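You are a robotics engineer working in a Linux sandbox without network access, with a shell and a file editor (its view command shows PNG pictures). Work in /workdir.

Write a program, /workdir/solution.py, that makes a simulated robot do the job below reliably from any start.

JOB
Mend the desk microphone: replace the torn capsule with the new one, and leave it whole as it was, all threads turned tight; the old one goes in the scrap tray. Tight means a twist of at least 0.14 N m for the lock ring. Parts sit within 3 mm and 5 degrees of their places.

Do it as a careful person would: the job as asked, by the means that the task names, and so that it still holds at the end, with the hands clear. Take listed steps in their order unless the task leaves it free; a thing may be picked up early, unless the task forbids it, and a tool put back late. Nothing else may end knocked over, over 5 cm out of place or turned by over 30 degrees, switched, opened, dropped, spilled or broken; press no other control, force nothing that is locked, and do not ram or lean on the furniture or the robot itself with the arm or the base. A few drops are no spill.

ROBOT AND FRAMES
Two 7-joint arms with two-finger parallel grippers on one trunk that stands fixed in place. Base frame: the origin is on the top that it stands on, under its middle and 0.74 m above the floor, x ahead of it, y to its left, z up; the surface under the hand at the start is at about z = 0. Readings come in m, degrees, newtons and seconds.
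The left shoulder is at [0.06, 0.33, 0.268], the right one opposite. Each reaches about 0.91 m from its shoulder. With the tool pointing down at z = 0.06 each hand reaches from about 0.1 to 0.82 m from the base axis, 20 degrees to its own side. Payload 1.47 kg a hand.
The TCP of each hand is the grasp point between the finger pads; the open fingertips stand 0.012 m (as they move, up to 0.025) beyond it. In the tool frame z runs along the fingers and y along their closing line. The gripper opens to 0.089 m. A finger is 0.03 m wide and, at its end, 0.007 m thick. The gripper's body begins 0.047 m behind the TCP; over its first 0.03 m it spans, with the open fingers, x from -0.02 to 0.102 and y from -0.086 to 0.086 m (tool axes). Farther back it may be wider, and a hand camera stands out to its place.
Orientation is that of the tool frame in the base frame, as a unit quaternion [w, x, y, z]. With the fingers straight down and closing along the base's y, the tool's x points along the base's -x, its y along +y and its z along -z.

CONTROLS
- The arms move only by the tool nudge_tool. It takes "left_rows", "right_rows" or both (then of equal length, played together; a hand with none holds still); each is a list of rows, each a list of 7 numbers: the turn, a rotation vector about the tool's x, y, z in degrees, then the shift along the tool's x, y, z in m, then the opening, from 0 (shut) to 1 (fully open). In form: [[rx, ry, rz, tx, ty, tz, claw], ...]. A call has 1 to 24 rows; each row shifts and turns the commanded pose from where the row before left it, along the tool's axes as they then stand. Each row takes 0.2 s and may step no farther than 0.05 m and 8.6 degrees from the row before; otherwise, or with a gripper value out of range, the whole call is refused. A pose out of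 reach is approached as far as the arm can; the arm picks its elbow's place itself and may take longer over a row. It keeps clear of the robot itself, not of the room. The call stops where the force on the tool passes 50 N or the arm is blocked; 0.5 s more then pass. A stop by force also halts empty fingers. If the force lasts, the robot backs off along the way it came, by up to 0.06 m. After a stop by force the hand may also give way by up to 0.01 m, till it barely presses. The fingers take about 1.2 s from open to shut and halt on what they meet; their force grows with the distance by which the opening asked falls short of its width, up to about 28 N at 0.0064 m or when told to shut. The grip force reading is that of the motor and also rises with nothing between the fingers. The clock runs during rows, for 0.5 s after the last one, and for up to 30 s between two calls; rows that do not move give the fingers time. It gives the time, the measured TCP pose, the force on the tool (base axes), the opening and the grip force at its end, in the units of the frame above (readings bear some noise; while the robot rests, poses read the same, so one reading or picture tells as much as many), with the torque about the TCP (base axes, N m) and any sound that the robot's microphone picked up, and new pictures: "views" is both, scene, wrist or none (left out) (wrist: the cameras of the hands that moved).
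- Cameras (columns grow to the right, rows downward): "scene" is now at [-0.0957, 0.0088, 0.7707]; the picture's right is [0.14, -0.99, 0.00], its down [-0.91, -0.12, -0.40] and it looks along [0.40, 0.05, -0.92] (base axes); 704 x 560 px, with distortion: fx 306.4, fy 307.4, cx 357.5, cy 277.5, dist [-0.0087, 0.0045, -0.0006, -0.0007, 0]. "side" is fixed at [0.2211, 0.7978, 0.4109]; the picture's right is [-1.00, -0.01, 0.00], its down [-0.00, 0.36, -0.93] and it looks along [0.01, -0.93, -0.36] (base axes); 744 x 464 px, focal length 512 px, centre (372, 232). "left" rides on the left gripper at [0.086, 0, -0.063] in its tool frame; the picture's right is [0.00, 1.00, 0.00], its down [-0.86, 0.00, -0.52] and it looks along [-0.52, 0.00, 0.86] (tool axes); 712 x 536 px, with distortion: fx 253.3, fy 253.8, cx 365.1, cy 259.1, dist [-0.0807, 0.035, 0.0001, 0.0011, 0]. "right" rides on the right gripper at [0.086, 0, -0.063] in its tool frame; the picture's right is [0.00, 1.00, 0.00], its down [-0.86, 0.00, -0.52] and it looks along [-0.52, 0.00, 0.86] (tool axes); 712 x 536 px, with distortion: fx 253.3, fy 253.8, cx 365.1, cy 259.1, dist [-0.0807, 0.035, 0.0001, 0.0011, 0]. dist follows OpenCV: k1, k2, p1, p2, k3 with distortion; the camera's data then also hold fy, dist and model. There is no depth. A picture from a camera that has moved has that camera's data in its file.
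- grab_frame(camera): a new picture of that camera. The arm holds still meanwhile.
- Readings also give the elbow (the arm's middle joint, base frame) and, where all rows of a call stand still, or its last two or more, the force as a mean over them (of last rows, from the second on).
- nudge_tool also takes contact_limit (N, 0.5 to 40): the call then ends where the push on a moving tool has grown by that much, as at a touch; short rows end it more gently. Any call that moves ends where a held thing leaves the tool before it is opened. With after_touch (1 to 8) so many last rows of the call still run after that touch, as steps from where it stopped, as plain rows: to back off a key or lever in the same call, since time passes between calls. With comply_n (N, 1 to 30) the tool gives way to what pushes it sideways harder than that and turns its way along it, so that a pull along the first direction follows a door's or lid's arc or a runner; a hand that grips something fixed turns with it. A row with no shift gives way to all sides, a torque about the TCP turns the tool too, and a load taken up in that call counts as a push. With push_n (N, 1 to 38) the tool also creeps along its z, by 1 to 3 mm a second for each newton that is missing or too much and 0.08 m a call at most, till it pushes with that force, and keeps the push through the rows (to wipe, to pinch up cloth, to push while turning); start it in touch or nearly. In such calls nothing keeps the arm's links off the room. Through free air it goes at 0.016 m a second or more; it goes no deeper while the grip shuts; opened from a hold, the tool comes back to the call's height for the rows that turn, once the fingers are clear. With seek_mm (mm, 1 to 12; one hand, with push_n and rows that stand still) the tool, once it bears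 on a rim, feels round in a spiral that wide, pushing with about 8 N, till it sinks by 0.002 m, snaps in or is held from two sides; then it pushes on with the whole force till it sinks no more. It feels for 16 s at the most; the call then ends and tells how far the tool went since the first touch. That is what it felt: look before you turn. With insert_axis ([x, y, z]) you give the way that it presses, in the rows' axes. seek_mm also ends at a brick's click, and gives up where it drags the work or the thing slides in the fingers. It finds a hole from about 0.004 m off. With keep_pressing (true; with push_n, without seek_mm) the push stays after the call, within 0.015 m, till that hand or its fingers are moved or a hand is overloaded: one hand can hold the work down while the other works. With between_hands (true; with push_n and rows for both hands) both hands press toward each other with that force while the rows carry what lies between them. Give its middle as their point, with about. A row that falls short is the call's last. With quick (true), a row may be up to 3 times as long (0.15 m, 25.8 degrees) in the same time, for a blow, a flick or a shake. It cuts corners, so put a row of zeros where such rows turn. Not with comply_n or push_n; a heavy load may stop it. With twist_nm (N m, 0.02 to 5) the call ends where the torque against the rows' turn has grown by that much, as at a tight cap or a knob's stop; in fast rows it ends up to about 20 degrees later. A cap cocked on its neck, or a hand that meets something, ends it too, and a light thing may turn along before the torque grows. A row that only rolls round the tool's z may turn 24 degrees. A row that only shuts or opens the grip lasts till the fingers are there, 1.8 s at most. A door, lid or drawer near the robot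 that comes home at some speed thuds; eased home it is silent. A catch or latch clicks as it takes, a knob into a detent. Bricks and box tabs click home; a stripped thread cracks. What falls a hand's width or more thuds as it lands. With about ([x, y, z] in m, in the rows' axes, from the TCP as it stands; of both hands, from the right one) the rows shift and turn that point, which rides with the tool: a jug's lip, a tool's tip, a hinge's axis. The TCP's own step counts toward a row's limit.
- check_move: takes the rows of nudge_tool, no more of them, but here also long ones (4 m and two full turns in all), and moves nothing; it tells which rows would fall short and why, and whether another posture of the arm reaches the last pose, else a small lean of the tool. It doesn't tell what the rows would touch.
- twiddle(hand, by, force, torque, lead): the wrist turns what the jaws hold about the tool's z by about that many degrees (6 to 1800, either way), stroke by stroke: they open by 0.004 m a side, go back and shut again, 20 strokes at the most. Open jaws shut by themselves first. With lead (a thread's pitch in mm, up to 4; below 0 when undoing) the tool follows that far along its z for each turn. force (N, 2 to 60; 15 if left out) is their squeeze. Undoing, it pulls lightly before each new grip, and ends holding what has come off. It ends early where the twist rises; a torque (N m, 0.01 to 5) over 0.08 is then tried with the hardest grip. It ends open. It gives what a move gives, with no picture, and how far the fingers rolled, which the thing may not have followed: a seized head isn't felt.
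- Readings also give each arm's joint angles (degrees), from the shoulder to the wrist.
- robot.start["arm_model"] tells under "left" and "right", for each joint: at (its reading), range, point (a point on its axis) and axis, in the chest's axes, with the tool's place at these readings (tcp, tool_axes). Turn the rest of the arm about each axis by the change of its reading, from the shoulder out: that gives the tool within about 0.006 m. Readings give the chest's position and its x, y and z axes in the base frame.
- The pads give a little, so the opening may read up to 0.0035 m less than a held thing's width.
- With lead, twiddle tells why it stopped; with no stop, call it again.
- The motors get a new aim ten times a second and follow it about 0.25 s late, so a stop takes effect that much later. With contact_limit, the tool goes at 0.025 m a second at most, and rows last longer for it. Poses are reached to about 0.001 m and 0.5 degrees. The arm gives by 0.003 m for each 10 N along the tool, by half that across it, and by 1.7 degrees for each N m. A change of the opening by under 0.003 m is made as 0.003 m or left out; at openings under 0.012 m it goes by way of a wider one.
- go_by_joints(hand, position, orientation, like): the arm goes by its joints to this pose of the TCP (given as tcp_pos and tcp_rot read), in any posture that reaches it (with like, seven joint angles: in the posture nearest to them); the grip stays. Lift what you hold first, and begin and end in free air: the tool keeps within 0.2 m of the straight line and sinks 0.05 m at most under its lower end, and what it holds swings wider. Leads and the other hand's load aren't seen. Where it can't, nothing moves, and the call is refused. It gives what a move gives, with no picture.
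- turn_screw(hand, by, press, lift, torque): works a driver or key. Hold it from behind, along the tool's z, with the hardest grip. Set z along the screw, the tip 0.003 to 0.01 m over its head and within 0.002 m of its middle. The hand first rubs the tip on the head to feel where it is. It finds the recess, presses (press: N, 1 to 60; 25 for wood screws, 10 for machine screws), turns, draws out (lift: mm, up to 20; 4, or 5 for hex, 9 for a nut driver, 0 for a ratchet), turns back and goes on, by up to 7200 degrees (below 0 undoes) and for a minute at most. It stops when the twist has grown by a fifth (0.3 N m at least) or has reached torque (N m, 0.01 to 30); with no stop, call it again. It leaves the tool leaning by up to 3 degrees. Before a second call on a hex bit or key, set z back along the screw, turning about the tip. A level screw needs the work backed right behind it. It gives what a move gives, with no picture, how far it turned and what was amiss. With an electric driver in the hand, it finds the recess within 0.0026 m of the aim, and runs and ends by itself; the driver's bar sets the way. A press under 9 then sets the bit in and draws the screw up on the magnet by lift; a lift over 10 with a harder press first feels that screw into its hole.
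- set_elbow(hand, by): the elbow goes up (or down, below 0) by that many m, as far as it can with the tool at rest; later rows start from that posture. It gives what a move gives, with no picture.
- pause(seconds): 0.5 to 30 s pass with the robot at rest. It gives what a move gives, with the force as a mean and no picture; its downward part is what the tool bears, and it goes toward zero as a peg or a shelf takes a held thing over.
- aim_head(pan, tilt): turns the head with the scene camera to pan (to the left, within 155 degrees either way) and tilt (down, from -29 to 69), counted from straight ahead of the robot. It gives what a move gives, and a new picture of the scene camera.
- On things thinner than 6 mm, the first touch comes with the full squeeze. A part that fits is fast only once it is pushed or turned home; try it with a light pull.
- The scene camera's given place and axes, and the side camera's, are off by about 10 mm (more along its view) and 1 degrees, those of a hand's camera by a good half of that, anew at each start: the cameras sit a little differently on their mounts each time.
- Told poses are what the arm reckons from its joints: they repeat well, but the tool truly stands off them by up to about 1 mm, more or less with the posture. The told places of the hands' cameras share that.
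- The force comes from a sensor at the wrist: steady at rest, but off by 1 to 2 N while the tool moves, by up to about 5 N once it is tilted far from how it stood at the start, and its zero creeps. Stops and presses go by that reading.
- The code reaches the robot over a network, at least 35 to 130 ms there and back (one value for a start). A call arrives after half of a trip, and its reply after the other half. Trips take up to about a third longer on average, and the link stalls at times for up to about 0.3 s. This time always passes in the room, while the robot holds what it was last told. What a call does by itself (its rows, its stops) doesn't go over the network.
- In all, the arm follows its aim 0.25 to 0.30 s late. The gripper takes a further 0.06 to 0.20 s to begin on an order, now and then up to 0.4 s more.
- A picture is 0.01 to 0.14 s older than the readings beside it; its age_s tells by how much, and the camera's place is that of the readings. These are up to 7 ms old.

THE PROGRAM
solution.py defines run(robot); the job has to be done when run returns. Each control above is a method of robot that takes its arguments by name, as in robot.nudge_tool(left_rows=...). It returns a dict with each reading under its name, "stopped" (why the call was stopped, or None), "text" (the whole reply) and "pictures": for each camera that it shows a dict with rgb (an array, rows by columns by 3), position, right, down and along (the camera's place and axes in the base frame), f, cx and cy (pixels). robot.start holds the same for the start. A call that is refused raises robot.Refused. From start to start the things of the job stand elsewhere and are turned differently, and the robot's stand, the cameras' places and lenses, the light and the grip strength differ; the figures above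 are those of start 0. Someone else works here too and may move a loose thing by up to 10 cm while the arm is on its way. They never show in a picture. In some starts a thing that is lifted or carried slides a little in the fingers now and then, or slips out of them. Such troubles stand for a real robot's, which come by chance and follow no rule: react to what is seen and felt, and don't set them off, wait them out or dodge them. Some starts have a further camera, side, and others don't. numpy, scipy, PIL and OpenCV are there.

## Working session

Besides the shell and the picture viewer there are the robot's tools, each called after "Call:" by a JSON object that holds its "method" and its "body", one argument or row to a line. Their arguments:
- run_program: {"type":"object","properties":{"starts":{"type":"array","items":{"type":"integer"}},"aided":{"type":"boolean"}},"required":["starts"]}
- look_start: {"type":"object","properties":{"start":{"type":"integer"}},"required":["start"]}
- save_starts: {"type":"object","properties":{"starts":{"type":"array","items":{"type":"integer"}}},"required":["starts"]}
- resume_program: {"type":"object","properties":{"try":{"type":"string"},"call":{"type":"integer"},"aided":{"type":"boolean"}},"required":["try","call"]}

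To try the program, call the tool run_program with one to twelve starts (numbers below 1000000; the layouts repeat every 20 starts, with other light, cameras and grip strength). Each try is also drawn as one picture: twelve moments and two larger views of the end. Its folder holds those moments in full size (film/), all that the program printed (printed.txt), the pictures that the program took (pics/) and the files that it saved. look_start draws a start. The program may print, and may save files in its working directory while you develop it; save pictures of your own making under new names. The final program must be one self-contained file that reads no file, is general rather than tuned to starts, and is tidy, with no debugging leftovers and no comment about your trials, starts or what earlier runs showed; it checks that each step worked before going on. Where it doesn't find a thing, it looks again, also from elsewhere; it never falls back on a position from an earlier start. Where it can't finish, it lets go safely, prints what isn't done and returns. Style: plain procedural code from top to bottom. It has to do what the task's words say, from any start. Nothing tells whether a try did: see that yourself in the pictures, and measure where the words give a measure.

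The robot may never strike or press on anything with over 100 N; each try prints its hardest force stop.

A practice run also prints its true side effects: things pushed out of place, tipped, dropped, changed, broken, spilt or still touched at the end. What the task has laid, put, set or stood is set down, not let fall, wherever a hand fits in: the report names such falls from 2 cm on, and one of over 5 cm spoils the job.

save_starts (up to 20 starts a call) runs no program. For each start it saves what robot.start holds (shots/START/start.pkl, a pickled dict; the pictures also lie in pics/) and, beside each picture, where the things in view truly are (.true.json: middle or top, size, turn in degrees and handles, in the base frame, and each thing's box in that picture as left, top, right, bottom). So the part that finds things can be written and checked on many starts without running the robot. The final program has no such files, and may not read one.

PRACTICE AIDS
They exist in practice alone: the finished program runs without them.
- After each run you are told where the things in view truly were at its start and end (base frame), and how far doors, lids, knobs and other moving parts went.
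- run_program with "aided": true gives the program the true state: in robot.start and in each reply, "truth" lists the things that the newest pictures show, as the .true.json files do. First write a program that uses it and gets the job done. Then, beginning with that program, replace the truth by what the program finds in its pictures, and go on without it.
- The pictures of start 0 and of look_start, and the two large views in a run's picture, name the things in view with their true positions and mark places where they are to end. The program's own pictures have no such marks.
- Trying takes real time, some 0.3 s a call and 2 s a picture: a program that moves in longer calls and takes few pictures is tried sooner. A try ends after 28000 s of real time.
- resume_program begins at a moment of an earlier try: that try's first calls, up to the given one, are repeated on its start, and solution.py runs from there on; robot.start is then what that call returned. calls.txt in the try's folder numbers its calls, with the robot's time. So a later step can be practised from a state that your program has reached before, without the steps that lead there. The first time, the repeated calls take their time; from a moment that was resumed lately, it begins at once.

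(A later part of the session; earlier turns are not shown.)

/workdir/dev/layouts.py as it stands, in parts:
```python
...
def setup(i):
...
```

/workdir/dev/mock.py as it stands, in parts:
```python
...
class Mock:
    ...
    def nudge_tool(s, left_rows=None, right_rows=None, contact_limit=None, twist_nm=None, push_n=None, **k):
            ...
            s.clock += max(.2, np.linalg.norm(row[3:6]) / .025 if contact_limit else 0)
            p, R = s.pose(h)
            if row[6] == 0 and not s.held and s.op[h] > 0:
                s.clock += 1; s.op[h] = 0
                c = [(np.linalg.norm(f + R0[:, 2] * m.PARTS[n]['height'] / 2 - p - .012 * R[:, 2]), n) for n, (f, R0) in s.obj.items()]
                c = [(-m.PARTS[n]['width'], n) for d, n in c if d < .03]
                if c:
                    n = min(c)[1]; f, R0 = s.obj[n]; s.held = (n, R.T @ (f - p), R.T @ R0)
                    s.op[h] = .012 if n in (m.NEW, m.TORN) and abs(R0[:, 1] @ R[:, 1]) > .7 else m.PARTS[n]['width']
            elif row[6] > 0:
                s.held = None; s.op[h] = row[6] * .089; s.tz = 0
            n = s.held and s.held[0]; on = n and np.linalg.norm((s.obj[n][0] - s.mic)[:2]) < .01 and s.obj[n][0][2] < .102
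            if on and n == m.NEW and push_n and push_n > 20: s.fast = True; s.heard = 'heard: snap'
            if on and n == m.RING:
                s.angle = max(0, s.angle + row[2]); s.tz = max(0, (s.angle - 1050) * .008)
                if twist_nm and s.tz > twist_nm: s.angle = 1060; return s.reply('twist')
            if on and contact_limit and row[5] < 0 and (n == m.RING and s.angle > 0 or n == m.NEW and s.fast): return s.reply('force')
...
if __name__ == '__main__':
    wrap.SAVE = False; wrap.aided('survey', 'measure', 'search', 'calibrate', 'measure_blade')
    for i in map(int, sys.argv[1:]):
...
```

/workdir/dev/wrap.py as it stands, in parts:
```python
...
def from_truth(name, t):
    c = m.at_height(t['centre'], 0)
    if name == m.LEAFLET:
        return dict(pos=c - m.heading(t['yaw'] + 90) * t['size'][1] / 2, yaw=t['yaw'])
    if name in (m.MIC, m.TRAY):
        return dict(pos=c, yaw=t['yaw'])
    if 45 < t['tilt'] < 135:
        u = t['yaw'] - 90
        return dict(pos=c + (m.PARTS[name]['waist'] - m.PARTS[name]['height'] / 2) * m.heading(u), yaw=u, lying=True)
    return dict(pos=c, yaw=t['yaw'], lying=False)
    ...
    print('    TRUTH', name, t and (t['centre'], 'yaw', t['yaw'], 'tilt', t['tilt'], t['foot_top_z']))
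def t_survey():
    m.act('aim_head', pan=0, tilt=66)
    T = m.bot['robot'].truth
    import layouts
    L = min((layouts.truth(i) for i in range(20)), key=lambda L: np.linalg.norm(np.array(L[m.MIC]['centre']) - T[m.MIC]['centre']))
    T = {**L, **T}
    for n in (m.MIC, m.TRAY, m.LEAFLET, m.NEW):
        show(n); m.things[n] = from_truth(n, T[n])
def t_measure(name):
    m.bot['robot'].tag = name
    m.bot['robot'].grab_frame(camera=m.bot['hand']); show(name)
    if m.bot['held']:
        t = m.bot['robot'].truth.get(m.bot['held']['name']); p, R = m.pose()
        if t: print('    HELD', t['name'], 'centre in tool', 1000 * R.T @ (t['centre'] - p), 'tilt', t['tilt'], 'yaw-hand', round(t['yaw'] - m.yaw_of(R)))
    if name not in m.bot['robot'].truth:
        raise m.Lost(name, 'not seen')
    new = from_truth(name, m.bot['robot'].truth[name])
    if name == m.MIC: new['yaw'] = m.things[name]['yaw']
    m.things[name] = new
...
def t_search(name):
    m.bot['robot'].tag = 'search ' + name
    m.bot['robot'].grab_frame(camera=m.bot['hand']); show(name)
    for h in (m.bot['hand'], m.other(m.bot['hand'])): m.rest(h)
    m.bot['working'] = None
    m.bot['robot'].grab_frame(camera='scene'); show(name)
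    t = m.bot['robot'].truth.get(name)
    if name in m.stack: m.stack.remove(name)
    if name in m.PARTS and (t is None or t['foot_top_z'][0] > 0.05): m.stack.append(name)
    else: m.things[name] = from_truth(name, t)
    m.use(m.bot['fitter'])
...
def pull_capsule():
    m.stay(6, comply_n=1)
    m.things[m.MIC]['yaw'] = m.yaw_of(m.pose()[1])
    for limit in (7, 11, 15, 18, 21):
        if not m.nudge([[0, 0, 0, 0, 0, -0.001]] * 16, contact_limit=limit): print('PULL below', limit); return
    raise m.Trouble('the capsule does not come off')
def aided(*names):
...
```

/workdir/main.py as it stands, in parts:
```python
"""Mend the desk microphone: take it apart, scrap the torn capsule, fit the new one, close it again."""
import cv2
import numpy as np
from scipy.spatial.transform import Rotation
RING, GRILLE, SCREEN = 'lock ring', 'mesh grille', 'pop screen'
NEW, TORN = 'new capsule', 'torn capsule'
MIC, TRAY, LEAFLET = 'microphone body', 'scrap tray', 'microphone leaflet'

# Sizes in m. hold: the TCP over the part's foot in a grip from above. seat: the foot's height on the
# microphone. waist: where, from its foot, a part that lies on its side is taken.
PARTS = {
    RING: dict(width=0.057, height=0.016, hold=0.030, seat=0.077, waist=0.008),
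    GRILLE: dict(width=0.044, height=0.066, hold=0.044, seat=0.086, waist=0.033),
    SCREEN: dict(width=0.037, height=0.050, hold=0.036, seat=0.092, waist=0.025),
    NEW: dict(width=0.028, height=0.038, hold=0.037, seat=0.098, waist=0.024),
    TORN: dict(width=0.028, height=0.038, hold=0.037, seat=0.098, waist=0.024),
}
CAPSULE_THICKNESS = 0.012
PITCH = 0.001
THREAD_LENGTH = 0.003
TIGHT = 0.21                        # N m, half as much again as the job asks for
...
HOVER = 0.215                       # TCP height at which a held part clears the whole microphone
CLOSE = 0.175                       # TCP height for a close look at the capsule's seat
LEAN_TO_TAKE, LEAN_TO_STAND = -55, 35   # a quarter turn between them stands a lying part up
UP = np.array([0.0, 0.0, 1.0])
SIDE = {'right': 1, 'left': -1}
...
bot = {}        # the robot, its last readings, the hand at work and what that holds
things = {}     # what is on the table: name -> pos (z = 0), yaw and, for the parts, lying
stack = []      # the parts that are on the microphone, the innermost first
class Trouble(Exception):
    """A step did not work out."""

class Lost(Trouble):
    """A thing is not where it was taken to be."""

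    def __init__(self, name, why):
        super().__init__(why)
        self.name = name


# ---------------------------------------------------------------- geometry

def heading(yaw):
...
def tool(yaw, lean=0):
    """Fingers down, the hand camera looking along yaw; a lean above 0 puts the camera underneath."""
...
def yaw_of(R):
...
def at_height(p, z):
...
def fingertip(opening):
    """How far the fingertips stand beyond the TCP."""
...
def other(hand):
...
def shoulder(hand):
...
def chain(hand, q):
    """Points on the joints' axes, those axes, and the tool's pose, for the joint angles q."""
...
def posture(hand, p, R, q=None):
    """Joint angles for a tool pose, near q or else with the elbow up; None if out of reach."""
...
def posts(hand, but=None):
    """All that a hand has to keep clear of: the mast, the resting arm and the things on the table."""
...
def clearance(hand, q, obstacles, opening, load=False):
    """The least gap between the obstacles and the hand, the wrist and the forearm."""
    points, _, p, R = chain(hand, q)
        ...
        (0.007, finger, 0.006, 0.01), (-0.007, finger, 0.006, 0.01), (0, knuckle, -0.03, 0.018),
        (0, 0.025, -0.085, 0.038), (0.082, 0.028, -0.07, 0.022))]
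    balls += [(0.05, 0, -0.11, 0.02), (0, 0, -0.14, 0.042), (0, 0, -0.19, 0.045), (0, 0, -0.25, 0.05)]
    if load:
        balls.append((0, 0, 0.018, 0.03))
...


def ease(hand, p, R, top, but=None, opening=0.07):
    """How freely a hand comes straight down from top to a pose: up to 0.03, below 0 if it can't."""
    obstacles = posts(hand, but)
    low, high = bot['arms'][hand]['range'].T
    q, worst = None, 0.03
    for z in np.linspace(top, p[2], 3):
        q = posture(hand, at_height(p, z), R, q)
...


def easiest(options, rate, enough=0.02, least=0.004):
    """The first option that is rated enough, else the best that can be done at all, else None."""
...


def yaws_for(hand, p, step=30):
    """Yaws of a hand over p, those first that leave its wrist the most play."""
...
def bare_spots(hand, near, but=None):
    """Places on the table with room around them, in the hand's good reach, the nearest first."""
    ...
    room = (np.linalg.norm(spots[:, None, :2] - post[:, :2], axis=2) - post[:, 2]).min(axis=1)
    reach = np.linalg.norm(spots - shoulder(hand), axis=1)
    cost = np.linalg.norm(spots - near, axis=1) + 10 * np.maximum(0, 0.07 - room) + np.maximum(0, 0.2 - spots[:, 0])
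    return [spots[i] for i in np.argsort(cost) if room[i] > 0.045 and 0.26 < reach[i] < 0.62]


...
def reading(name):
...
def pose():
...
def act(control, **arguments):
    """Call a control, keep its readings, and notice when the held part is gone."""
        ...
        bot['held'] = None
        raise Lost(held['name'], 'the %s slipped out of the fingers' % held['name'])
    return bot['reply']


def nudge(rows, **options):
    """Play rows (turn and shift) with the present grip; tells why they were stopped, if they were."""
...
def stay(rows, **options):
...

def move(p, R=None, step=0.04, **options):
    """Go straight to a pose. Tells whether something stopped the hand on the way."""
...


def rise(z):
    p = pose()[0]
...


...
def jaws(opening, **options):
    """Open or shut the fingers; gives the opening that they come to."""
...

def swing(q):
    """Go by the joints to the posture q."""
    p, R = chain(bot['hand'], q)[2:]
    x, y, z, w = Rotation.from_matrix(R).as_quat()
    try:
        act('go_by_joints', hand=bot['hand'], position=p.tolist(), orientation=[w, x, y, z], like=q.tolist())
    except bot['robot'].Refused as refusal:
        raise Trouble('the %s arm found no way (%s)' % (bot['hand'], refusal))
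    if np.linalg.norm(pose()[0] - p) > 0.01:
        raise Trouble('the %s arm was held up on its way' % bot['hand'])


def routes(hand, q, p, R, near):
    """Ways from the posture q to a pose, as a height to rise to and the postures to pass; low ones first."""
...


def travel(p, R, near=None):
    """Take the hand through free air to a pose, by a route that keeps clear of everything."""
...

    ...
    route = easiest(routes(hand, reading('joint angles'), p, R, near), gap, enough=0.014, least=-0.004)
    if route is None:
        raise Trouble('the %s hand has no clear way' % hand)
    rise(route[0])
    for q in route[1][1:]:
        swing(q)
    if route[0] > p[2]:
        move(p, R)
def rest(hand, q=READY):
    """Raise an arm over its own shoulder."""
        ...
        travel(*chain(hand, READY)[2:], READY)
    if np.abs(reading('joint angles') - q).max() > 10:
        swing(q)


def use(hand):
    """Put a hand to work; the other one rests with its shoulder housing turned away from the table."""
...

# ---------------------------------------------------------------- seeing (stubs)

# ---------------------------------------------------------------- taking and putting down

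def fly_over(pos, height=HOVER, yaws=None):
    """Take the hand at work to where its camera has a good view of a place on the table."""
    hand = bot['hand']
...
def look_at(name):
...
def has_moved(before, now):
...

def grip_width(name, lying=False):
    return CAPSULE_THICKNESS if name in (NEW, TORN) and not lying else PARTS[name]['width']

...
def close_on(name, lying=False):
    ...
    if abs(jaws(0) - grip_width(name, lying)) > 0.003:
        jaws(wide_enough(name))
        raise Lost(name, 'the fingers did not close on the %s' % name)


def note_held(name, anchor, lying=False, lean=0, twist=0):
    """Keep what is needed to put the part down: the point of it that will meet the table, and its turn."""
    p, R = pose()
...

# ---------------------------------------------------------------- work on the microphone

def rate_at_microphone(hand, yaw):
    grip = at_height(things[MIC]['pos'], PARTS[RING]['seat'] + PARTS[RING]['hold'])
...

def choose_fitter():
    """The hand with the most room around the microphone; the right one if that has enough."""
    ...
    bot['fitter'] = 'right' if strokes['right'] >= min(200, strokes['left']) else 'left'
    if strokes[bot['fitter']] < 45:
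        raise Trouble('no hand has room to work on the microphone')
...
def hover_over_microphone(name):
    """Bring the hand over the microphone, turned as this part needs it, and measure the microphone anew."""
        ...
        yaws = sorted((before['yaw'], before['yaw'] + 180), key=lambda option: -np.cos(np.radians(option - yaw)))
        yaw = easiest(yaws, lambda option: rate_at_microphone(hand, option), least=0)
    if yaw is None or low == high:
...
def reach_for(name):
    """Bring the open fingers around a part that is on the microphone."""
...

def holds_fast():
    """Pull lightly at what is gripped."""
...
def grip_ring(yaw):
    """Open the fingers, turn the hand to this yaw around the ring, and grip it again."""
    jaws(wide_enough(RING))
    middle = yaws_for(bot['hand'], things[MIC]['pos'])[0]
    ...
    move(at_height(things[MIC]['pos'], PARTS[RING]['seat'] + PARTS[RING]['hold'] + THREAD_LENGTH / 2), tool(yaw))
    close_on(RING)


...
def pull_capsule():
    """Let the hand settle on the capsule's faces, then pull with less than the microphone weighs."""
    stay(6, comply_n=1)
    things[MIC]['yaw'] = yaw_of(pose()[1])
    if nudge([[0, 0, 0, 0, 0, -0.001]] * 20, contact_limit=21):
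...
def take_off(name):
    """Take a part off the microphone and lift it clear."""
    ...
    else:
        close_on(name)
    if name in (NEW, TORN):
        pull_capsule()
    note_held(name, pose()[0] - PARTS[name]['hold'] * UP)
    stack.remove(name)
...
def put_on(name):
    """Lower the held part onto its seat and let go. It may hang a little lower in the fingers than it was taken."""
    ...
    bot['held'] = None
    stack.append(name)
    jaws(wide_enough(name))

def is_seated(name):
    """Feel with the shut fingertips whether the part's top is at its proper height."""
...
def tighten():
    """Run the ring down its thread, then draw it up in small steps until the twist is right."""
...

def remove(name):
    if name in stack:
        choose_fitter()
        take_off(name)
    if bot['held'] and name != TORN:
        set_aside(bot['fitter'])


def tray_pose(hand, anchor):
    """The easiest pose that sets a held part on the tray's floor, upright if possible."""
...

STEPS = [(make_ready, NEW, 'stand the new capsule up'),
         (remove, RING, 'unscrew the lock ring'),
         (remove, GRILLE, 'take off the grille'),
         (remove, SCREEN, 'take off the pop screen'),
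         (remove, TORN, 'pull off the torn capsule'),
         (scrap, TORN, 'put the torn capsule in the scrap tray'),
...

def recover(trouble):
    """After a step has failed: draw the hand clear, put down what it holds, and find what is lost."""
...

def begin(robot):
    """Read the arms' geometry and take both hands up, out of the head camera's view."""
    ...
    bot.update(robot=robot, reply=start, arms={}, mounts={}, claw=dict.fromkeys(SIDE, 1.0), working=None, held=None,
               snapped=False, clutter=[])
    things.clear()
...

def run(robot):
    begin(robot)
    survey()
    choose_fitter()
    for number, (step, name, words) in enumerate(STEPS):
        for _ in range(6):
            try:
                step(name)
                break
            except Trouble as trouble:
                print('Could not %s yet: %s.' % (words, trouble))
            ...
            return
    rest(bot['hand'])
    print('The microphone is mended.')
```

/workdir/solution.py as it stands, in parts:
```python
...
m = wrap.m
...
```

View /workdir/my/a.png

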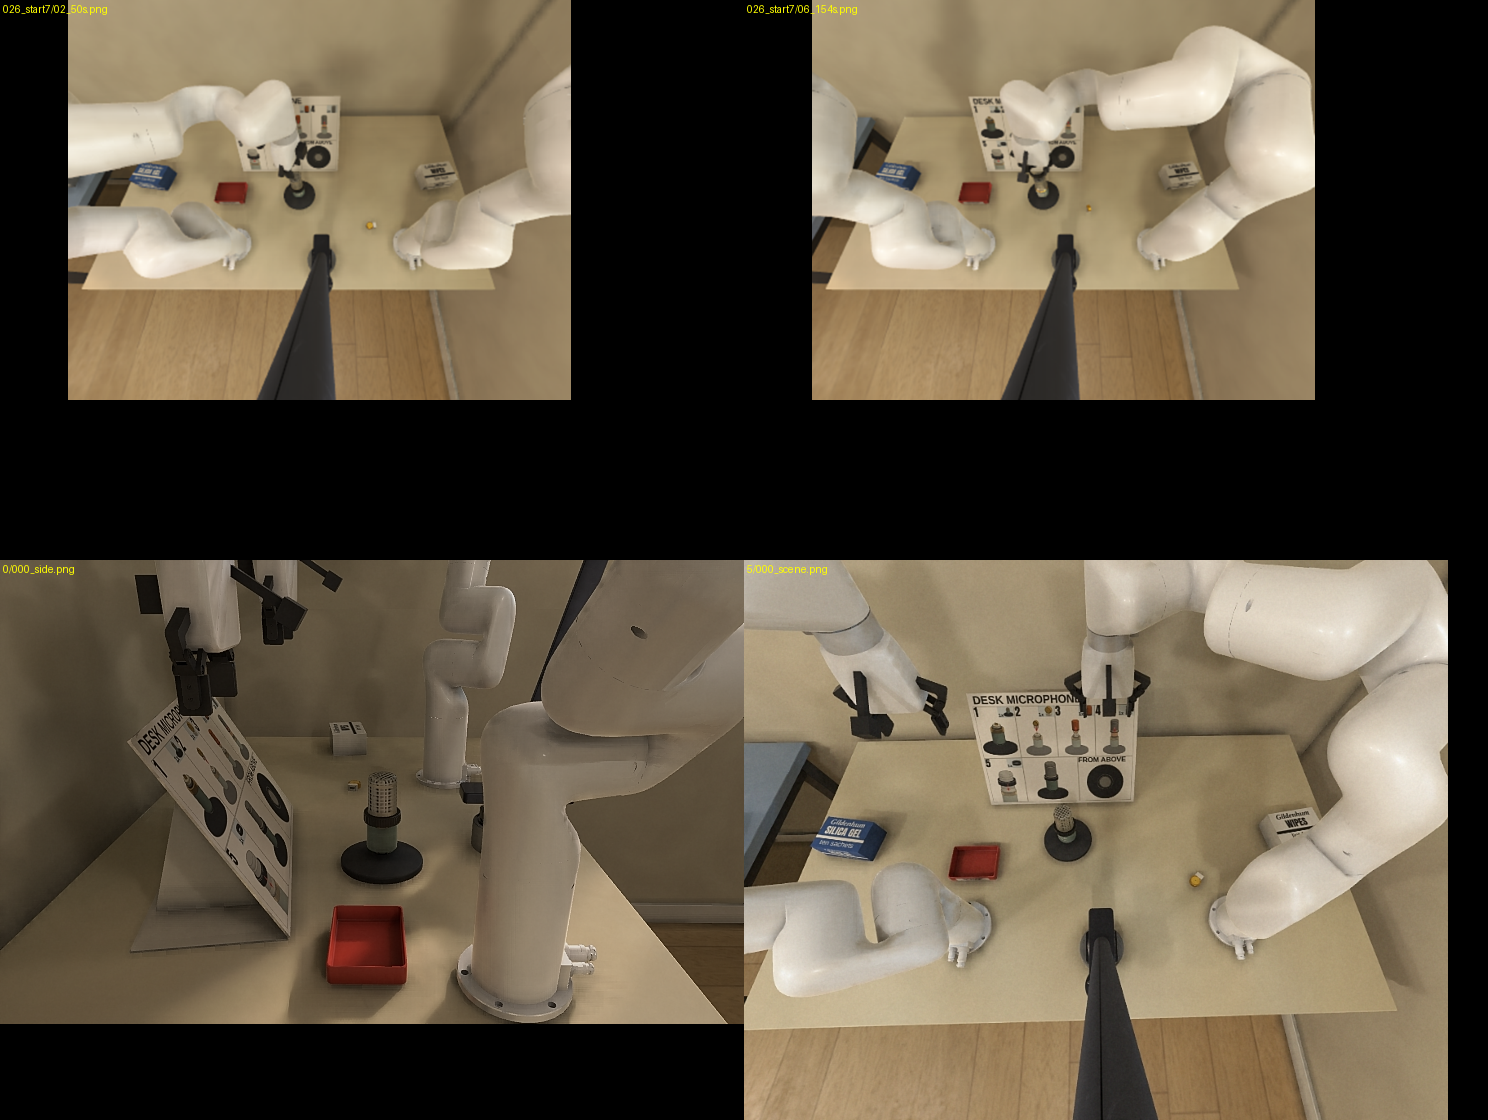

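```bash
cd /workdir && cp main.py dev/main_v1.py && python3 - <<'E'
s=open('main.py').read()
def rep(a,b,n=1):
    global s
    assert s.count(a)==n,(s.count(a),a)
    s=s.replace(a,b)
def between(a,b,new):
    global s
    i=s.index(a); j=s.index(b,i); s=s[:i]+new+s[j:]

between("# Sizes in m.","CAPSULE_THICKNESS =",'''# Sizes in m. hold: the TCP over the part's foot in a grip from above. seat: the foot's height on the
# microphone. waist: where, from its middle toward its head, a part that lies on its side is taken.
PARTS = {
    RING: dict(width=0.057, height=0.016, hold=0.030, seat=0.077, waist=0),
    GRILLE: dict(width=0.044, height=0.066, hold=0.044, seat=0.086, waist=0),
    SCREEN: dict(width=0.037, height=0.050, hold=0.036, seat=0.092, waist=0),
    NEW: dict(width=0.028, height=0.038, hold=0.037, seat=0.098, waist=0.005),
    TORN: dict(width=0.028, height=0.038, hold=0.037, seat=0.098, waist=0.005),
}
CAPSULES = (NEW, TORN)
''')
s=s.replace("name in (NEW, TORN)","name in CAPSULES")
between("class Lost(Trouble):","# ---------------------------------------------------------------- geometry",'''def lost(name, why):
    """The trouble that a thing is not where it was taken to be; it will be searched for."""
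    things[name]['lost'] = True
    return Trouble(why)


''')
rep('''        (0, 0.025, -0.085, 0.038), (0.082, 0.028, -0.07, 0.022))]
    balls += [(0.05, 0, -0.11, 0.02), (0, 0, -0.14, 0.042), (0, 0, -0.19, 0.045), (0, 0, -0.25, 0.05)]''',
'''        (0, 0.025, -0.085, 0.038))]
    balls += [(0.08, 0, -0.07, 0.022), (0.05, 0, -0.11, 0.02), (0, 0, -0.14, 0.042), (0, 0, -0.19, 0.045),
              (0, 0, -0.25, 0.047)]''')
rep('''    q, worst = None, 0.03
''','''    failed = any(who == hand and np.linalg.norm((p - p_bad)[:2]) < 0.02 and np.trace(R.T @ R_bad) > 2.9
                 for who, p_bad, R_bad in bot['failed'])
    q, worst = None, 0.002 if failed else 0.03
''')
rep('''"""How freely a hand comes straight down from top to a pose: up to 0.03, below 0 if it can't."""''',
    '''"""How freely a hand comes straight down from top to a pose: up to 0.03, below 0 if it can't.

    A pose that the arm has failed to reach before counts as barely possible.
    """''')
rep("def easiest(options, rate, enough=0.02, least=0.004):","def easiest(options, rate, enough=0.018, least=0.0):")
rep('''    reach = np.linalg.norm(spots - shoulder(hand), axis=1)
''','''    reach = np.linalg.norm(spots - shoulder(hand), axis=1)
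    room = np.minimum(room, np.linalg.norm(spots - shoulder(other(hand)), axis=1) - 0.15)
''')
rep('''        raise Lost(held['name'], 'the %s slipped out of the fingers' % held['name'])''',
'''        things[held['name']] = dict(pos=at_height(pose()[0], 0), yaw=0, lying=False)
        raise lost(held['name'], 'the %s slipped out of the fingers' % held['name'])''')
between("def move(p, R=None","def rise(z):",'''def held_up(p, R):
    """The trouble that the arm did not get to a pose; other poses will be preferred from now on."""
    bot['failed'].append((bot['hand'], p, R))
    return Trouble('the %s arm was held up on its way' % bot['hand'])


def move(p, R=None, step=0.04, **options):
    """Go straight to a pose. With a contact limit, tells whether a touch ended the move."""
    p0, R0 = pose()
    R = R0 if R is None else R
    turn = Rotation.from_matrix(R0.T @ R).as_rotvec(degrees=True)
    count = int(max(np.linalg.norm(p - p0) / step, np.linalg.norm(turn) / 8)) + 1
    turned = R0 @ Rotation.from_rotvec(np.outer(np.arange(count), turn) / count, degrees=True).as_matrix()
    stopped = nudge([[*turn / count, *R_row.T @ (p - p0) / count] for R_row in turned], **options)
    if stopped and options:
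        return True
    if stopped or np.linalg.norm(pose()[0] - p) > 0.006:
        raise held_up(p, R)
    return False


''')
between("def swing(q):","def routes(",'''def swing(q):
    """Go by the joints to the posture q. Tells whether the arm found a way."""
    p, R = chain(bot['hand'], q)[2:]
    x, y, z, w = Rotation.from_matrix(R).as_quat()
    try:
        act('go_by_joints', hand=bot['hand'], position=p.tolist(), orientation=[w, x, y, z], like=q.tolist())
    except bot['robot'].Refused:
        return False
    return np.linalg.norm(pose()[0] - p) < 0.01


''')
rep('''    if route is None:
        raise Trouble('the %s hand has no clear way' % hand)
    rise(route[0])
    for q in route[1][1:]:
        swing(q)
''','''    if route is None:
        raise held_up(p, R)
    rise(route[0])
    if not all(swing(q) for q in route[1][1:]):
        raise held_up(p, R)
''')
rep('''    if np.abs(reading('joint angles') - q).max() > 10:
        swing(q)
''','''    if np.abs(reading('joint angles') - q).max() > 10 and not swing(q):
        raise Trouble('the %s arm cannot be raised' % hand)
''')
between("def grip_width(name","# ---------------------------------------------------------------- work on the microphone",'''def upright_width(name):
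    """What the fingers meet when they hold a part as it is fitted."""
    return CAPSULE_THICKNESS if name in CAPSULES else PARTS[name]['width']


def wide_enough(width):
    return max(width, PARTS[NEW]['width']) + 0.02


def grip(name, thing, turn, lean=0):
    """How a hand, turned so far from a part on the table and leaning so, holds it: pose and width."""
    part, pos, crosswise = PARTS[name], thing['pos'], turn % 180 == 90
    if thing['lying']:
        width = part['height'] if crosswise else part['width']
        low = 0.0015 if lean else max(0.002, part['width'] / 2 - 0.014)
        pos = pos + (not crosswise) * part['waist'] * heading(thing['yaw'])
    else:
        width = part['width'] if crosswise else upright_width(name)
        low = part['hold'] - fingertip(width)
    R = tool(thing['yaw'] + turn, lean)
    return at_height(pos, low) - R @ [0.015 * np.sign(lean), 0, fingertip(width)], R, width


def ways_to_hold(hand, name, thing, purpose):
    """The turns and leans in which a part can be taken: to fit it, to stand it up, or just to shift it."""
    if purpose == 'stand up':
        return [(0, LEAN_TO_TAKE)] if thing['lying'] else []
    if thing['lying'] and purpose == 'fit':
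        return []
    turns = [yaw - thing['yaw'] for yaw in yaws_for(hand, thing['pos'])]
    if thing['lying'] or name in CAPSULES:
        sides = (0, 180) if purpose == 'fit' else (0, 180, 90, 270)
        turns = sorted(sides, key=lambda turn: turn % 180 - np.cos(np.radians(turn - turns[0])))
    return [(turn, lean) for lean in ((0,) if purpose == 'fit' else (0, -25, 25)) for turn in turns]


def rate_grip(hand, name, p, R, width):
    return ease(hand, p, R, HOVER, but=name, opening=wide_enough(width))


def best_way(hand, name, thing, purpose):
    """The easiest turn and lean in which a hand takes a part for this purpose, and how easy that is."""
    def rate(way):
        return rate_grip(hand, name, *grip(name, thing, *way))

    way = easiest(ways_to_hold(hand, name, thing, purpose), rate)
    return way, rate(way) if way else -1


def close_on(name, width):
    """Shut the fingers; tells whether they have met something of this width."""
    if abs(jaws(0) - width) < 0.003:
        return True
    jaws(wide_enough(width))
    return False


def note_held(name, anchor, width, lying=False, lean=0, twist=0):
    """Keep what is needed to put the part down: the point of it that will meet the table, and its turn."""
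    p, R = pose()
    bot['held'] = dict(name=name, anchor=R.T @ (anchor - p), width=width, lying=lying, lean=lean, twist=twist)


def take_from_table(name, purpose):
    """Take a part by the easiest of its grips, after a close look that shows it still there."""
    hand, part, before = bot['hand'], PARTS[name], things[name]
    way = best_way(hand, name, before, purpose)[0]
    if way is None:
        raise Trouble('the %s hand cannot get at the %s' % (hand, name))
    yaw, lean = before['yaw'] + way[0], way[1]
    jaws(wide_enough(grip(name, before, *way)[2]))
    top = part['width'] if before['lying'] else part['height']
    close_view = (at_height(before['pos'], top + 0.065), tool(yaw))
    if ease(hand, *close_view, HOVER, opening=reading('opening')) > 0.004:
        travel(*close_view)
        measure(name)
    else:
        look_at(name)
    thing = things[name]
    if has_moved(before, thing):
        raise Trouble('the %s is not where it was' % name)
    p, R, width = grip(name, thing, *way)
    if lean or np.linalg.norm((p - pose()[0])[:2]) > 0.02:
        travel(p + 0.07 * UP, R)
    move(p + min(0.03, top) * UP, R)
    if move(p, R, contact_limit=4) and pose()[0][2] > p[2] + 0.003:
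        raise lost(name, 'the fingers met something over the %s' % name)
    if not close_on(name, width):
        raise lost(name, 'the fingers did not close on the %s' % name)
    if purpose == 'stand up':
        foot = at_height(thing['pos'], upright_width(name) / 2) - part['height'] / 2 * heading(thing['yaw'])
        note_held(name, foot, width, lean=LEAN_TO_STAND, twist=90)
    else:
        note_held(name, thing['pos'], width, thing['lying'], lean, -way[0])
    del things[name]
    move(p + 0.05 * UP)


def put_down(p, R, lying, yaw):
    """Lower the held part until it bears at about this pose, let go and draw the hand up."""
    held = bot['held']
    travel(p + 0.06 * UP, R)
    move(p + 0.02 * UP, R)
    for limit in (2, 4):
        if move(p - 0.012 * UP, R, step=0.01, contact_limit=limit) and pose()[0][2] < p[2] + 0.003:
            break
    bot['held'] = None
    things[held['name']] = dict(pos=at_height(p + R @ held['anchor'], 0), yaw=yaw, lying=lying)
    jaws(held['width'] + 0.024)
    rise(PARTS[held['name']]['height'] + 0.065)


def set_aside(taker, purpose):
    """Put the held part on a bare place of the table from which the hand named can go on with it."""
    hand, held = bot['hand'], bot['held']

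    def placing(spot, yaw):
        R = tool(yaw, held['lean'])
        return spot - R @ held['anchor'], R, dict(pos=spot, yaw=yaw + held['twist'], lying=held['lying'])

    def rate(option):
        rating = rate_grip(hand, held['name'], *option[:2], held['width'])
        return min(rating, best_way(taker, held['name'], option[2], purpose)[1]) if rating > 0.004 else rating - 1

    spots = bare_spots(hand, at_height(pose()[0], 0))
    option = easiest((placing(spot, yaw) for spot in spots[:80] for yaw in yaws_for(hand, spot, 50)[:5]), rate)
    if option is None:
        raise Trouble('no room for the %s' % held['name'])
    put_down(*option[:2], held['lying'], option[2]['yaw'])


def set_aside_for_fitting():
    if bot['held']['lying']:
        set_aside(bot['hand'], 'stand up')
    else:
        set_aside(bot['fitter'], 'fit')


def make_ready(name):
    """See to it that a part stands where the fitting hand can take it from above."""
    for _ in range(4):
        if best_way(bot['fitter'], name, things[name], 'fit')[1] > 0.006:
            return
        plans = [(hand, purpose) for purpose in ('stand up', 'shift') for hand in (bot['hand'], other(bot['hand']))]
        plan = easiest(plans, lambda plan: best_way(plan[0], name, things[name], plan[1])[1], enough=0.01)
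        if plan is None:
            break
        use(plan[0])
        take_from_table(name, plan[1])
        set_aside_for_fitting()
        look_at(name)
    raise Trouble('the %s cannot be brought to the hand' % name)


''')
between("def rate_at_microphone(","def choose_fitter():",'''def rate_at_microphone(hand, name, yaw):
    p = at_height(things[MIC]['pos'], PARTS[name]['seat'] + PARTS[name]['hold'])
    return rate_grip(hand, MIC, p, tool(yaw), upright_width(name))


def free_turn(hand):
    """The first and the last yaw of the longest stroke that a hand can make around the microphone."""
    middle = yaws_for(hand, things[MIC]['pos'])[0]
    best = run = []
    for yaw in middle + np.arange(-135, 136, 15):
        run = run + [yaw] if rate_at_microphone(hand, RING, yaw) > 0.004 else []
        best = max(best, run, key=len)
    return (best[0], best[-1]) if best else (middle, middle)


''')
rep("yaw = easiest(yaws, lambda option: rate_at_microphone(hand, option), least=0)","yaw = easiest(yaws, lambda option: rate_at_microphone(hand, name, option))")
rep('''    jaws(wide_enough(name))
    R = hover_over_microphone(name)
    grip = at_height(things[MIC]['pos'], part['seat'] + part['hold'])
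    move(at_height(grip, CLOSE), R)
    if move(grip, R, contact_limit=4) and pose()[0][2] > grip[2] + 0.012:
''','''    jaws(wide_enough(part['width']))
    R = hover_over_microphone(name)
    p = at_height(things[MIC]['pos'], part['seat'] + part['hold'])
    move(at_height(p, CLOSE), R)
    if move(p, R, contact_limit=4) and pose()[0][2] > p[2] + 0.012:
''')
rep('''def holds_fast():''','''def close_on_microphone(name):
    if not close_on(name, upright_width(name)):
        raise Trouble('the fingers did not close on the %s' % name)


def holds_fast():''')
s=s.replace("wide_enough(RING)","wide_enough(PARTS[RING]['width'])")
rep("    close_on(RING)\n","    close_on_microphone(RING)\n")
rep('''    """Let the hand settle on the capsule's faces, then pull with less than the microphone weighs."""
    stay(6, comply_n=1)
''','''    """Pull with less than the microphone weighs. The grip has brought the blade in line with the hand."""
''')
rep('''        close_on(name)
    if name in CAPSULES:''','''        close_on_microphone(name)
    if name in CAPSULES:''')
rep("note_held(name, pose()[0] - PARTS[name]['hold'] * UP)","note_held(name, pose()[0] - PARTS[name]['hold'] * UP, upright_width(name))")
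rep('''    stack.append(name)
    jaws(wide_enough(name))''','''    stack.append(name)
    jaws(wide_enough(PARTS[name]['width']))''')
between("def remove(name):","def tray_pose(",'''def remove(name):
    if name in stack:
        choose_fitter()
        take_off(name)
    if bot['held'] and name != TORN:
        set_aside_for_fitting()


''')
between("def tray_pose(","STEPS = [",'''def tray_pose(hand, anchor, lean=0):
    """The easiest pose that sets a held part on the tray's floor, as it stood if possible."""
    pos = at_height(things[TRAY]['pos'], TRAY_FLOOR)
    poses = ((pos - tool(yaw, lean + more) @ anchor, tool(yaw, lean + more))
             for more in (0, -20, 20, -35, 35) for yaw in yaws_for(hand, pos))
    return easiest(poses, lambda option: ease(hand, *option, 0.12, but=TRAY, opening=0.04), enough=0.012)


def in_tray(name):
    if name not in things:
        return False
    return bool((np.abs(tool(things[TRAY]['yaw']).T @ (things[name]['pos'] - things[TRAY]['pos']))[:2]
                 < TRAY_SIZE[:2] / 2).all())


def scrap(name):
    """Carry a part to the tray, by way of the table if only the other hand gets there, and see it lie inside."""
    if name in stack:
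        remove(name)
    if in_tray(name):
        return
    if not bot['held']:
        takers = [hand for hand in SIDE if tray_pose(hand, [0, 0, PARTS[name]['hold']])]
        taker = easiest(takers + list(SIDE), lambda hand: best_way(hand, name, things[name], 'shift')[1], 0.004)
        use(taker or bot['hand'])
        take_from_table(name, 'shift')
    hand, held = bot['hand'], bot['held']
    for _ in range(2):
        before = things[TRAY]
        if tray_pose(hand, held['anchor'], held['lean']):
            look_at(TRAY)
        if not has_moved(before, things[TRAY]):
            break
    target = tray_pose(hand, held['anchor'], held['lean'])
    if target is None:
        set_aside(other(hand), 'shift')
        raise Trouble('the tray is out of reach of the %s hand' % hand)
    put_down(*target, held['lying'], yaw_of(target[1]) + held['twist'])
    look_at(TRAY)
    measure(name)
    if not in_tray(name):
        raise Trouble('the %s is not in the tray' % name)


def fit(name):
    """Put a part on the microphone and make sure that it sits as it should."""
    if name == NEW and name in stack:
        take_off(name)
        set_aside_for_fitting()
    if name not in stack:
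        make_ready(name)
        choose_fitter()
        take_from_table(name, 'fit')
        put_on(name)
    elif name == RING:
        reach_for(name)
    else:
        hover_over_microphone(name)
    if name == RING:
        tighten()
    elif not is_seated(name):
        take_off(name)
        raise Trouble('the %s did not sit right' % name)
    rise(HOVER)


''')
rep("STEPS = [(make_ready, NEW,","STEPS = [(survey, None, 'find the things on the table'),\n         (prepare, NEW,")
rep("def remove(name):",'''def prepare(name):
    choose_fitter()
    make_ready(name)


def remove(name):''')
between("def recover(trouble):","def begin(robot):",'''def draw_back():
    """Lift the hand clear, and put down what it holds."""
    if not bot['held']:
        jaws(float(reading('opening')) + 0.02)
    rise(HOVER)
    if bot['held']:
        set_aside(bot['hand'], 'shift')


def attempt(step, name, words):
    """Do a step; after a trouble, draw back, search for what is lost and try again."""
    for tries in range(7):
        try:
            if tries:
                draw_back()
            if tries > 1:
                rest(bot['hand'])
            for missing in [missing for missing, thing in things.items() if thing.get('lost')]:
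                search(missing)
            step(name)
            return True
        except Trouble as trouble:
            print('Could not %s yet: %s.' % (words, trouble))
    return False


''')
rep("               snapped=False, clutter=[])","               snapped=False, clutter=[], failed=[])")
between("def run(robot):","    rest(bot['hand'])\n    print('The mic",'''def run(robot):
    begin(robot)
    for number, (step, name, words) in enumerate(STEPS):
        if not attempt(step, name, words):
            print('Not done: %s.' % '; '.join(words for _, _, words in STEPS[number:]))
            break
    else:
        print('The microphone is mended.')
    attempt(lambda _: (draw_back(), rest(bot['hand'])), None, 'take the hand clear')
''')
s=s[:s.index("    rest(bot['hand'])\n    print('The mic")]
rep("PITCH = 0.001\n","TRAY_SIZE, TRAY_FLOOR = np.array([0.12, 0.09, 0.025]), 0.003\nPITCH = 0.001\n")
rep("# ---------------------------------------------------------------- seeing (stubs)\n","# ---------------------------------------------------------------- seeing (stubs)\n\ndef survey(_):\n    look_round()\n\n")
open('main.py','w').write(s)

w=open('dev/wrap.py').read()
w=w.replace("return dict(pos=c + (m.PARTS[name]['waist'] - m.PARTS[name]['height'] / 2) * m.heading(u), yaw=u, lying=True)","return dict(pos=c, yaw=u, lying=True)")
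w=w.replace("def t_survey():","def t_look_round():").replace("raise m.Lost(name, 'not seen')","raise m.lost(name, 'not seen')")
w=w.replace("    if name == m.MIC: new['yaw'] = m.things[name]['yaw']","    if name == m.MIC or name in (m.RING, m.GRILLE, m.SCREEN) and not new['lying']: new['yaw'] = m.things[name]['yaw']\n    elif name in m.CAPSULES and not new['lying']: new['yaw'] += 180 * round((m.things[name]['yaw'] - new['yaw']) / 180)")
w=w.replace("    m.stay(6, comply_n=1)\n","")
w=w.replace("if name in m.PARTS and (t is None or t['foot_top_z'][0] > 0.05): m.stack.append(name)","if name in m.PARTS and (t is None or t['foot_top_z'][0] > 0.05): m.stack.append(name); del m.things[name]")
open('dev/wrap.py','w').write(w)
k=open('dev/mock.py').read()
k=k.replace("wrap.aided('survey',","wrap.aided('look_round',")
k=k.replace("s.op[h] = .012 if n in (m.NEW, m.TORN) and abs(R0[:, 1] @ R[:, 1]) > .7 else m.PARTS[n]['width']","s.op[h] = .012 if n in (m.NEW, m.TORN) and abs(R0[:, 1] @ R[:, 1]) > .7 else m.PARTS[n]['height'] if abs(R0[:, 2] @ R[:, 1]) > .7 else m.PARTS[n]['width']")
open('dev/mock.py','w').write(k)
E
time python3 dev/mock.py $(seq 0 19) 2>&1 | cut -c1-200
```

```text
0 right The microphone is mended.
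   END calls 248 clock 367.43320675954453 cpu 3
1 right The microphone is mended.
   END calls 253 clock 378.1554004221645 cpu 3
2 right The microphone is mended.
   END calls 251 clock 371.63319953847923 cpu 3
3 right The microphone is mended.
   END calls 245 clock 360.03261972342654 cpu 4
4 left The microphone is mended.
   END calls 253 clock 372.6331949997049 cpu 3
5 right The microphone is mended.
   END calls 276 clock 408.81061538947 cpu 3
6 right The microphone is mended.
   END calls 248 clock 366.2323144548658 cpu 4
7 right The microphone is mended.
   END calls 253 clock 375.14108802864087 cpu 3
8 right The microphone is mended.
   END calls 340 clock 464.24837482236234 cpu 4
9 right The microphone is mended.
   END calls 252 clock 373.75309623099594 cpu 3
10 left The microphone is mended.
   END calls 251 clock 372.2332382747076 cpu 3
11 right The microphone is mended.
   END calls 252 clock 371.23320325717236 cpu 3
12 right Could not stand the new capsule up yet: no hand has room to work on the microphone.
   Could not stand the new capsule up yet: no hand has room to work on the microphone.
   Could not stand the new capsule up yet: no hand has room to work on the microphone.
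   Could not stand the new capsule up yet: no hand has room to work on the microphone.
   Could not stand the new capsule up yet: no hand has room to work on the microphone.
   Could not stand the new capsule up yet: no hand has room to work on the microphone.
   Could not stand the new capsule up yet: no hand has room to work on the microphone.
   Not done: stand the new capsule up; unscrew the lock ring; take off the grille; take off the pop screen; pull off the torn capsule; put the torn capsule in the scrap tray; fit the new capsule; put 
   END calls 12 clock 11.399999999999995 cpu 1
13 right The microphone is mended.
   END calls 252 clock 375.15315049560417 cpu 3
14 right The microphone is mended.
   END calls 238 clock 357.9315015890918 cpu 3
15 right The microphone is mended.
   END calls 268 clock 395.04286396538885 cpu 4
16 right The microphone is mended.
   END calls 248 clock 368.43420515774596 cpu 3
17 right The microphone is mended.
   END calls 235 clock 353.5549261177663 cpu 2
18 right The microphone is mended.
   END calls 248 clock 367.23321470848447 cpu 3
19 right The microphone is mended.
   END calls 248 clock 368.4352737307884 cpu 5
real	1m2.920s
user	1m2.830s
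sys	0m0.144s
```

```bash
cd /workdir && cat > /tmp/t.py <<'E'
import sys; sys.path.insert(0,'dev'); import layouts,numpy as np; m=layouts.m
for i in (8,12,10,4):
    T=layouts.setup(i); m.bot['failed']=[]
    mic=m.things[m.MIC]; print(i,mic)
    for h in m.SIDE:
        mid=m.yaws_for(h,mic['pos'])[0]
        print(h,round(mid),' '.join('%3.0f'%max(-99,1000*m.rate_at_microphone(h,m.RING,mid+d)) for d in range(-165,166,15)))
        for z in (.107,.16,.215):
            o=[]
            for d in range(-165,166,15):
                q=m.posture(h,m.at_height(mic['pos'],z),m.tool(mid+d))
                o.append('  x' if q is None else '%3.0f'%(1000*m.clearance(h,q,m.posts(h,m.MIC),.077)))
            print('   z',z,' '.join(o))
E
python3 /tmp/t.py
```

```text
8 {'pos': array([0.074, 0.164, 0.   ]), 'yaw': -137.0}
right 268  14  30  30  24  13   7   7  12  15  11  -5 -15 -14  -9  -5   9  13   7   7  12  15  24  14
   z 0.107  40  40  34  24  13   7   7  14  26  11  -5 -14 -14  -4  -0  12  13   7   7  14  26  34  38
   z 0.16  42  40  34  24  13   7   7  12  15  11  -5 -15 -14  -9  -5   9  13   7   7  12  15  24  38
   z 0.215  45  40  34  24  13   7   7  12  15  11  -5 -15 -14  -9  -5   9  13   7   7  12  15  24  38
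left 95 -10 -16 -16 -16 -16 -16 -16 -16 -16 -16 -16 -16 -16 -16 -16 -16 -16 -16 -16 -16 -16 -16 -10
   z 0.107   x   x   x   x   x   x   x   x   x   x   x   x   x   x   x   x   x   x   x   x   x   x   x
   z 0.16 -17 -17 -17 -17 -17 -17 -17 -17 -17 -17 -17 -17 -17 -17 -17 -17 -17 -17 -17 -17 -17 -17 -17
   z 0.215 -10   3  19  19   9   6   9  19  25  25  25  25  25  25  25  19   9   6   9  19  22   3 -10
12 {'pos': array([0.052, 0.168, 0.   ]), 'yaw': -72.0}
right 271  14  30  24  12   4   2  -0   0   7  -5 -17 -20 -21 -21 -10   8   4   2  -0   0   7  20  14
   z 0.107  32  32  24  12   4   2   7  17  13  -5 -17 -19 -12  -9  -4  11   4   2   7  17  19  23  28
   z 0.16  35  32  24  12   4   2  -0   0   7  -5 -17 -20 -21 -21 -10   8   4   2  -0   0   7  20  28
   z 0.215  38  32  24  12   4   2  -0   0   7  -5 -17 -20 -21 -21 -10   8   4   2  -0   0   7  20  28
left 87 -15  -1 -18 -18 -18 -18 -18 -18 -18 -18 -18 -18 -18 -18 -18 -18 -18 -18 -18 -18 -18  -1 -15
   z 0.107   x   x   x   x   x   x   x   x   x   x   x   x   x   x   x   x   x   x   x   x   x   x   x
   z 0.16 -19 -19 -19 -19 -19 -19 -19 -19 -19 -19 -19 -19 -19 -19 -19 -19 -19 -19 -19 -19 -19 -19 -19
   z 0.215 -15  -1  15  15   5   2   5  15  24  23  23  23  23  23  23  15   5   2   5  15  18  -1 -15
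10 {'pos': array([ 0.135, -0.147,  0.   ]), 'yaw': -137.0}
right 248  -3  -3  -3  -3  -3  -3  -3  -3  -3  -3  -3  -3  -3  -3  -3  -3  -3  -3  -3  -3  -3  -3  -3
   z 0.107   x   x   x   x   x   x   x   x   x   x   x   x   x   x   x   x   x   x   x   x   x   x   x
   z 0.16  -4  -4  -4  -4  -4  -4  -4  -4  -4  -4  -4  -4  -4  -4  -3  -3  -3  -3  -3  -3  -3  -4  -4
   z 0.215  20  33  36  36  36  36  36  36  36  36  36  36  36  36  36  36  36  36  36  36  36  33  20
left 99  14  30  30  30  30  30  30  30  20  16  21  30  30  30  30  30  30  30  30  30  30  30  14
   z 0.107  61  48  40  37  41  50  49  31  20  16  21  34  52  48  40  37  41  50  63  69  71  71  71
   z 0.16  61  48  40  37  41  50  49  31  20  16  21  34  52  48  40  37  41  50  63  69  73  73  73
   z 0.215  61  48  40  37  41  50  49  31  20  16  21  34  52  48  40  37  41  50  63  69  75  76  74
4 {'pos': array([ 0.196, -0.138,  0.   ]), 'yaw': -103.0}
right 235  -8  -8  -8  -8  -8  -8  -8  -8  -8  -8  -8  -8  -8  -8  -8  -8  -8  -8  -8  -8  -8  -8  -8
   z 0.107  -8  -8  -8  -8  -8  -8  -8  -8  -8  -8  -8  -8  -8  -8  -8  -8  -8  -8  -8  -8  -8  -8  -8
   z 0.16  15  15  15  15  15  15  15  15  15  15  15  15  15  15  15  15  15  15  15  15  15  15  15
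   z 0.215  50  50  50  50  50  50  50  50  50  50  50  50  50  50  50  50  50  50  50  50  50  50  50
left 106  14  30  30  30  30  30  30  30  30  30  30  30  30  30  30  30  30  30  30  30  30  30  14
   z 0.107  82  76  75  81  91  78  63  55  54  62  76  92  82  76  75  81  91 103 109 109 109 109 103
   z 0.16  82  76  75  81  91  78  63  55  54  62  76  92  82  76  75  81  91 103 108 110 110 109 103
   z 0.215  82  76  75  81  91  78  63  55  54  62  76  92  82  76  75  81  91 103 108 113 113 109 103
```

```bash
cd /workdir && python3 - <<'E'
s=open('main.py').read()
def rep(a,b,n=1):
    global s
    assert s.count(a)==n,(s.count(a),a)
    s=s.replace(a,b)
rep("np.arange(-135, 136, 15):\n        run = run + [yaw] if rate_at_microphone(hand, RING, yaw) > 0.004 else []","np.arange(-150, 151, 10):\n        run = run + [yaw] if rate_at_microphone(hand, RING, yaw) > 0.001 else []")
rep("if strokes[bot['fitter']] < 45:","if strokes[bot['fitter']] < 25:")
rep("    rise(HOVER)\n    if bot['held']:\n        set_aside(bot['hand'], 'shift')","    with suppress(Trouble):\n        rise(HOVER)\n    if bot['held']:\n        set_aside(bot['hand'], 'shift')")
rep("import cv2\n","from contextlib import suppress\n\nimport cv2\n")
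open('main.py','w').write(s)
E
python3 dev/mock.py 8 12 5 15 | cut -c1-200; cat > solution.py <<'E'
import sys; sys.path.insert(0,'/workdir/dev'); import wrap
m = wrap.m
wrap.aided('look_round','measure','search','calibrate','measure_blade')
def collect(_):
    m.choose_fitter()
    m.look_at(m.NEW)
    if m.tray_pose(m.bot['hand'], [0, 0, .037]): m.look_at(m.TRAY)
    t = m.things[m.NEW]
    for turn in (0, 180, 90, 270):
        v = (m.at_height(t['pos'], .093), m.tool(t['yaw'] + turn))
        if m.ease(m.bot['hand'], *v, m.HOVER, opening=.089) > .004:
            m.travel(*v); m.measure(m.NEW); break
m.STEPS[1:] = [(collect, None, 'collect')]
run = wrap.run
E
```

```text
8 right The microphone is mended.
   END calls 324 clock 446.24717184566555 cpu 6
12 right The microphone is mended.
   Could not take the hand clear yet: the right arm was held up on its way.
   Could not take the hand clear yet: the right arm was held up on its way.
   Could not take the hand clear yet: the right arm was held up on its way.
   Could not take the hand clear yet: the right arm was held up on its way.
   Could not take the hand clear yet: the right arm was held up on its way.
   Could not take the hand clear yet: the right arm was held up on its way.
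   Could not take the hand clear yet: the right arm was held up on its way.
   END calls 391 clock 501.05207661408207 cpu 6
5 right The microphone is mended.
   END calls 279 clock 410.2106153894689 cpu 4
15 right The microphone is mended.
   END calls 271 clock 396.44286396592673 cpu 5
```

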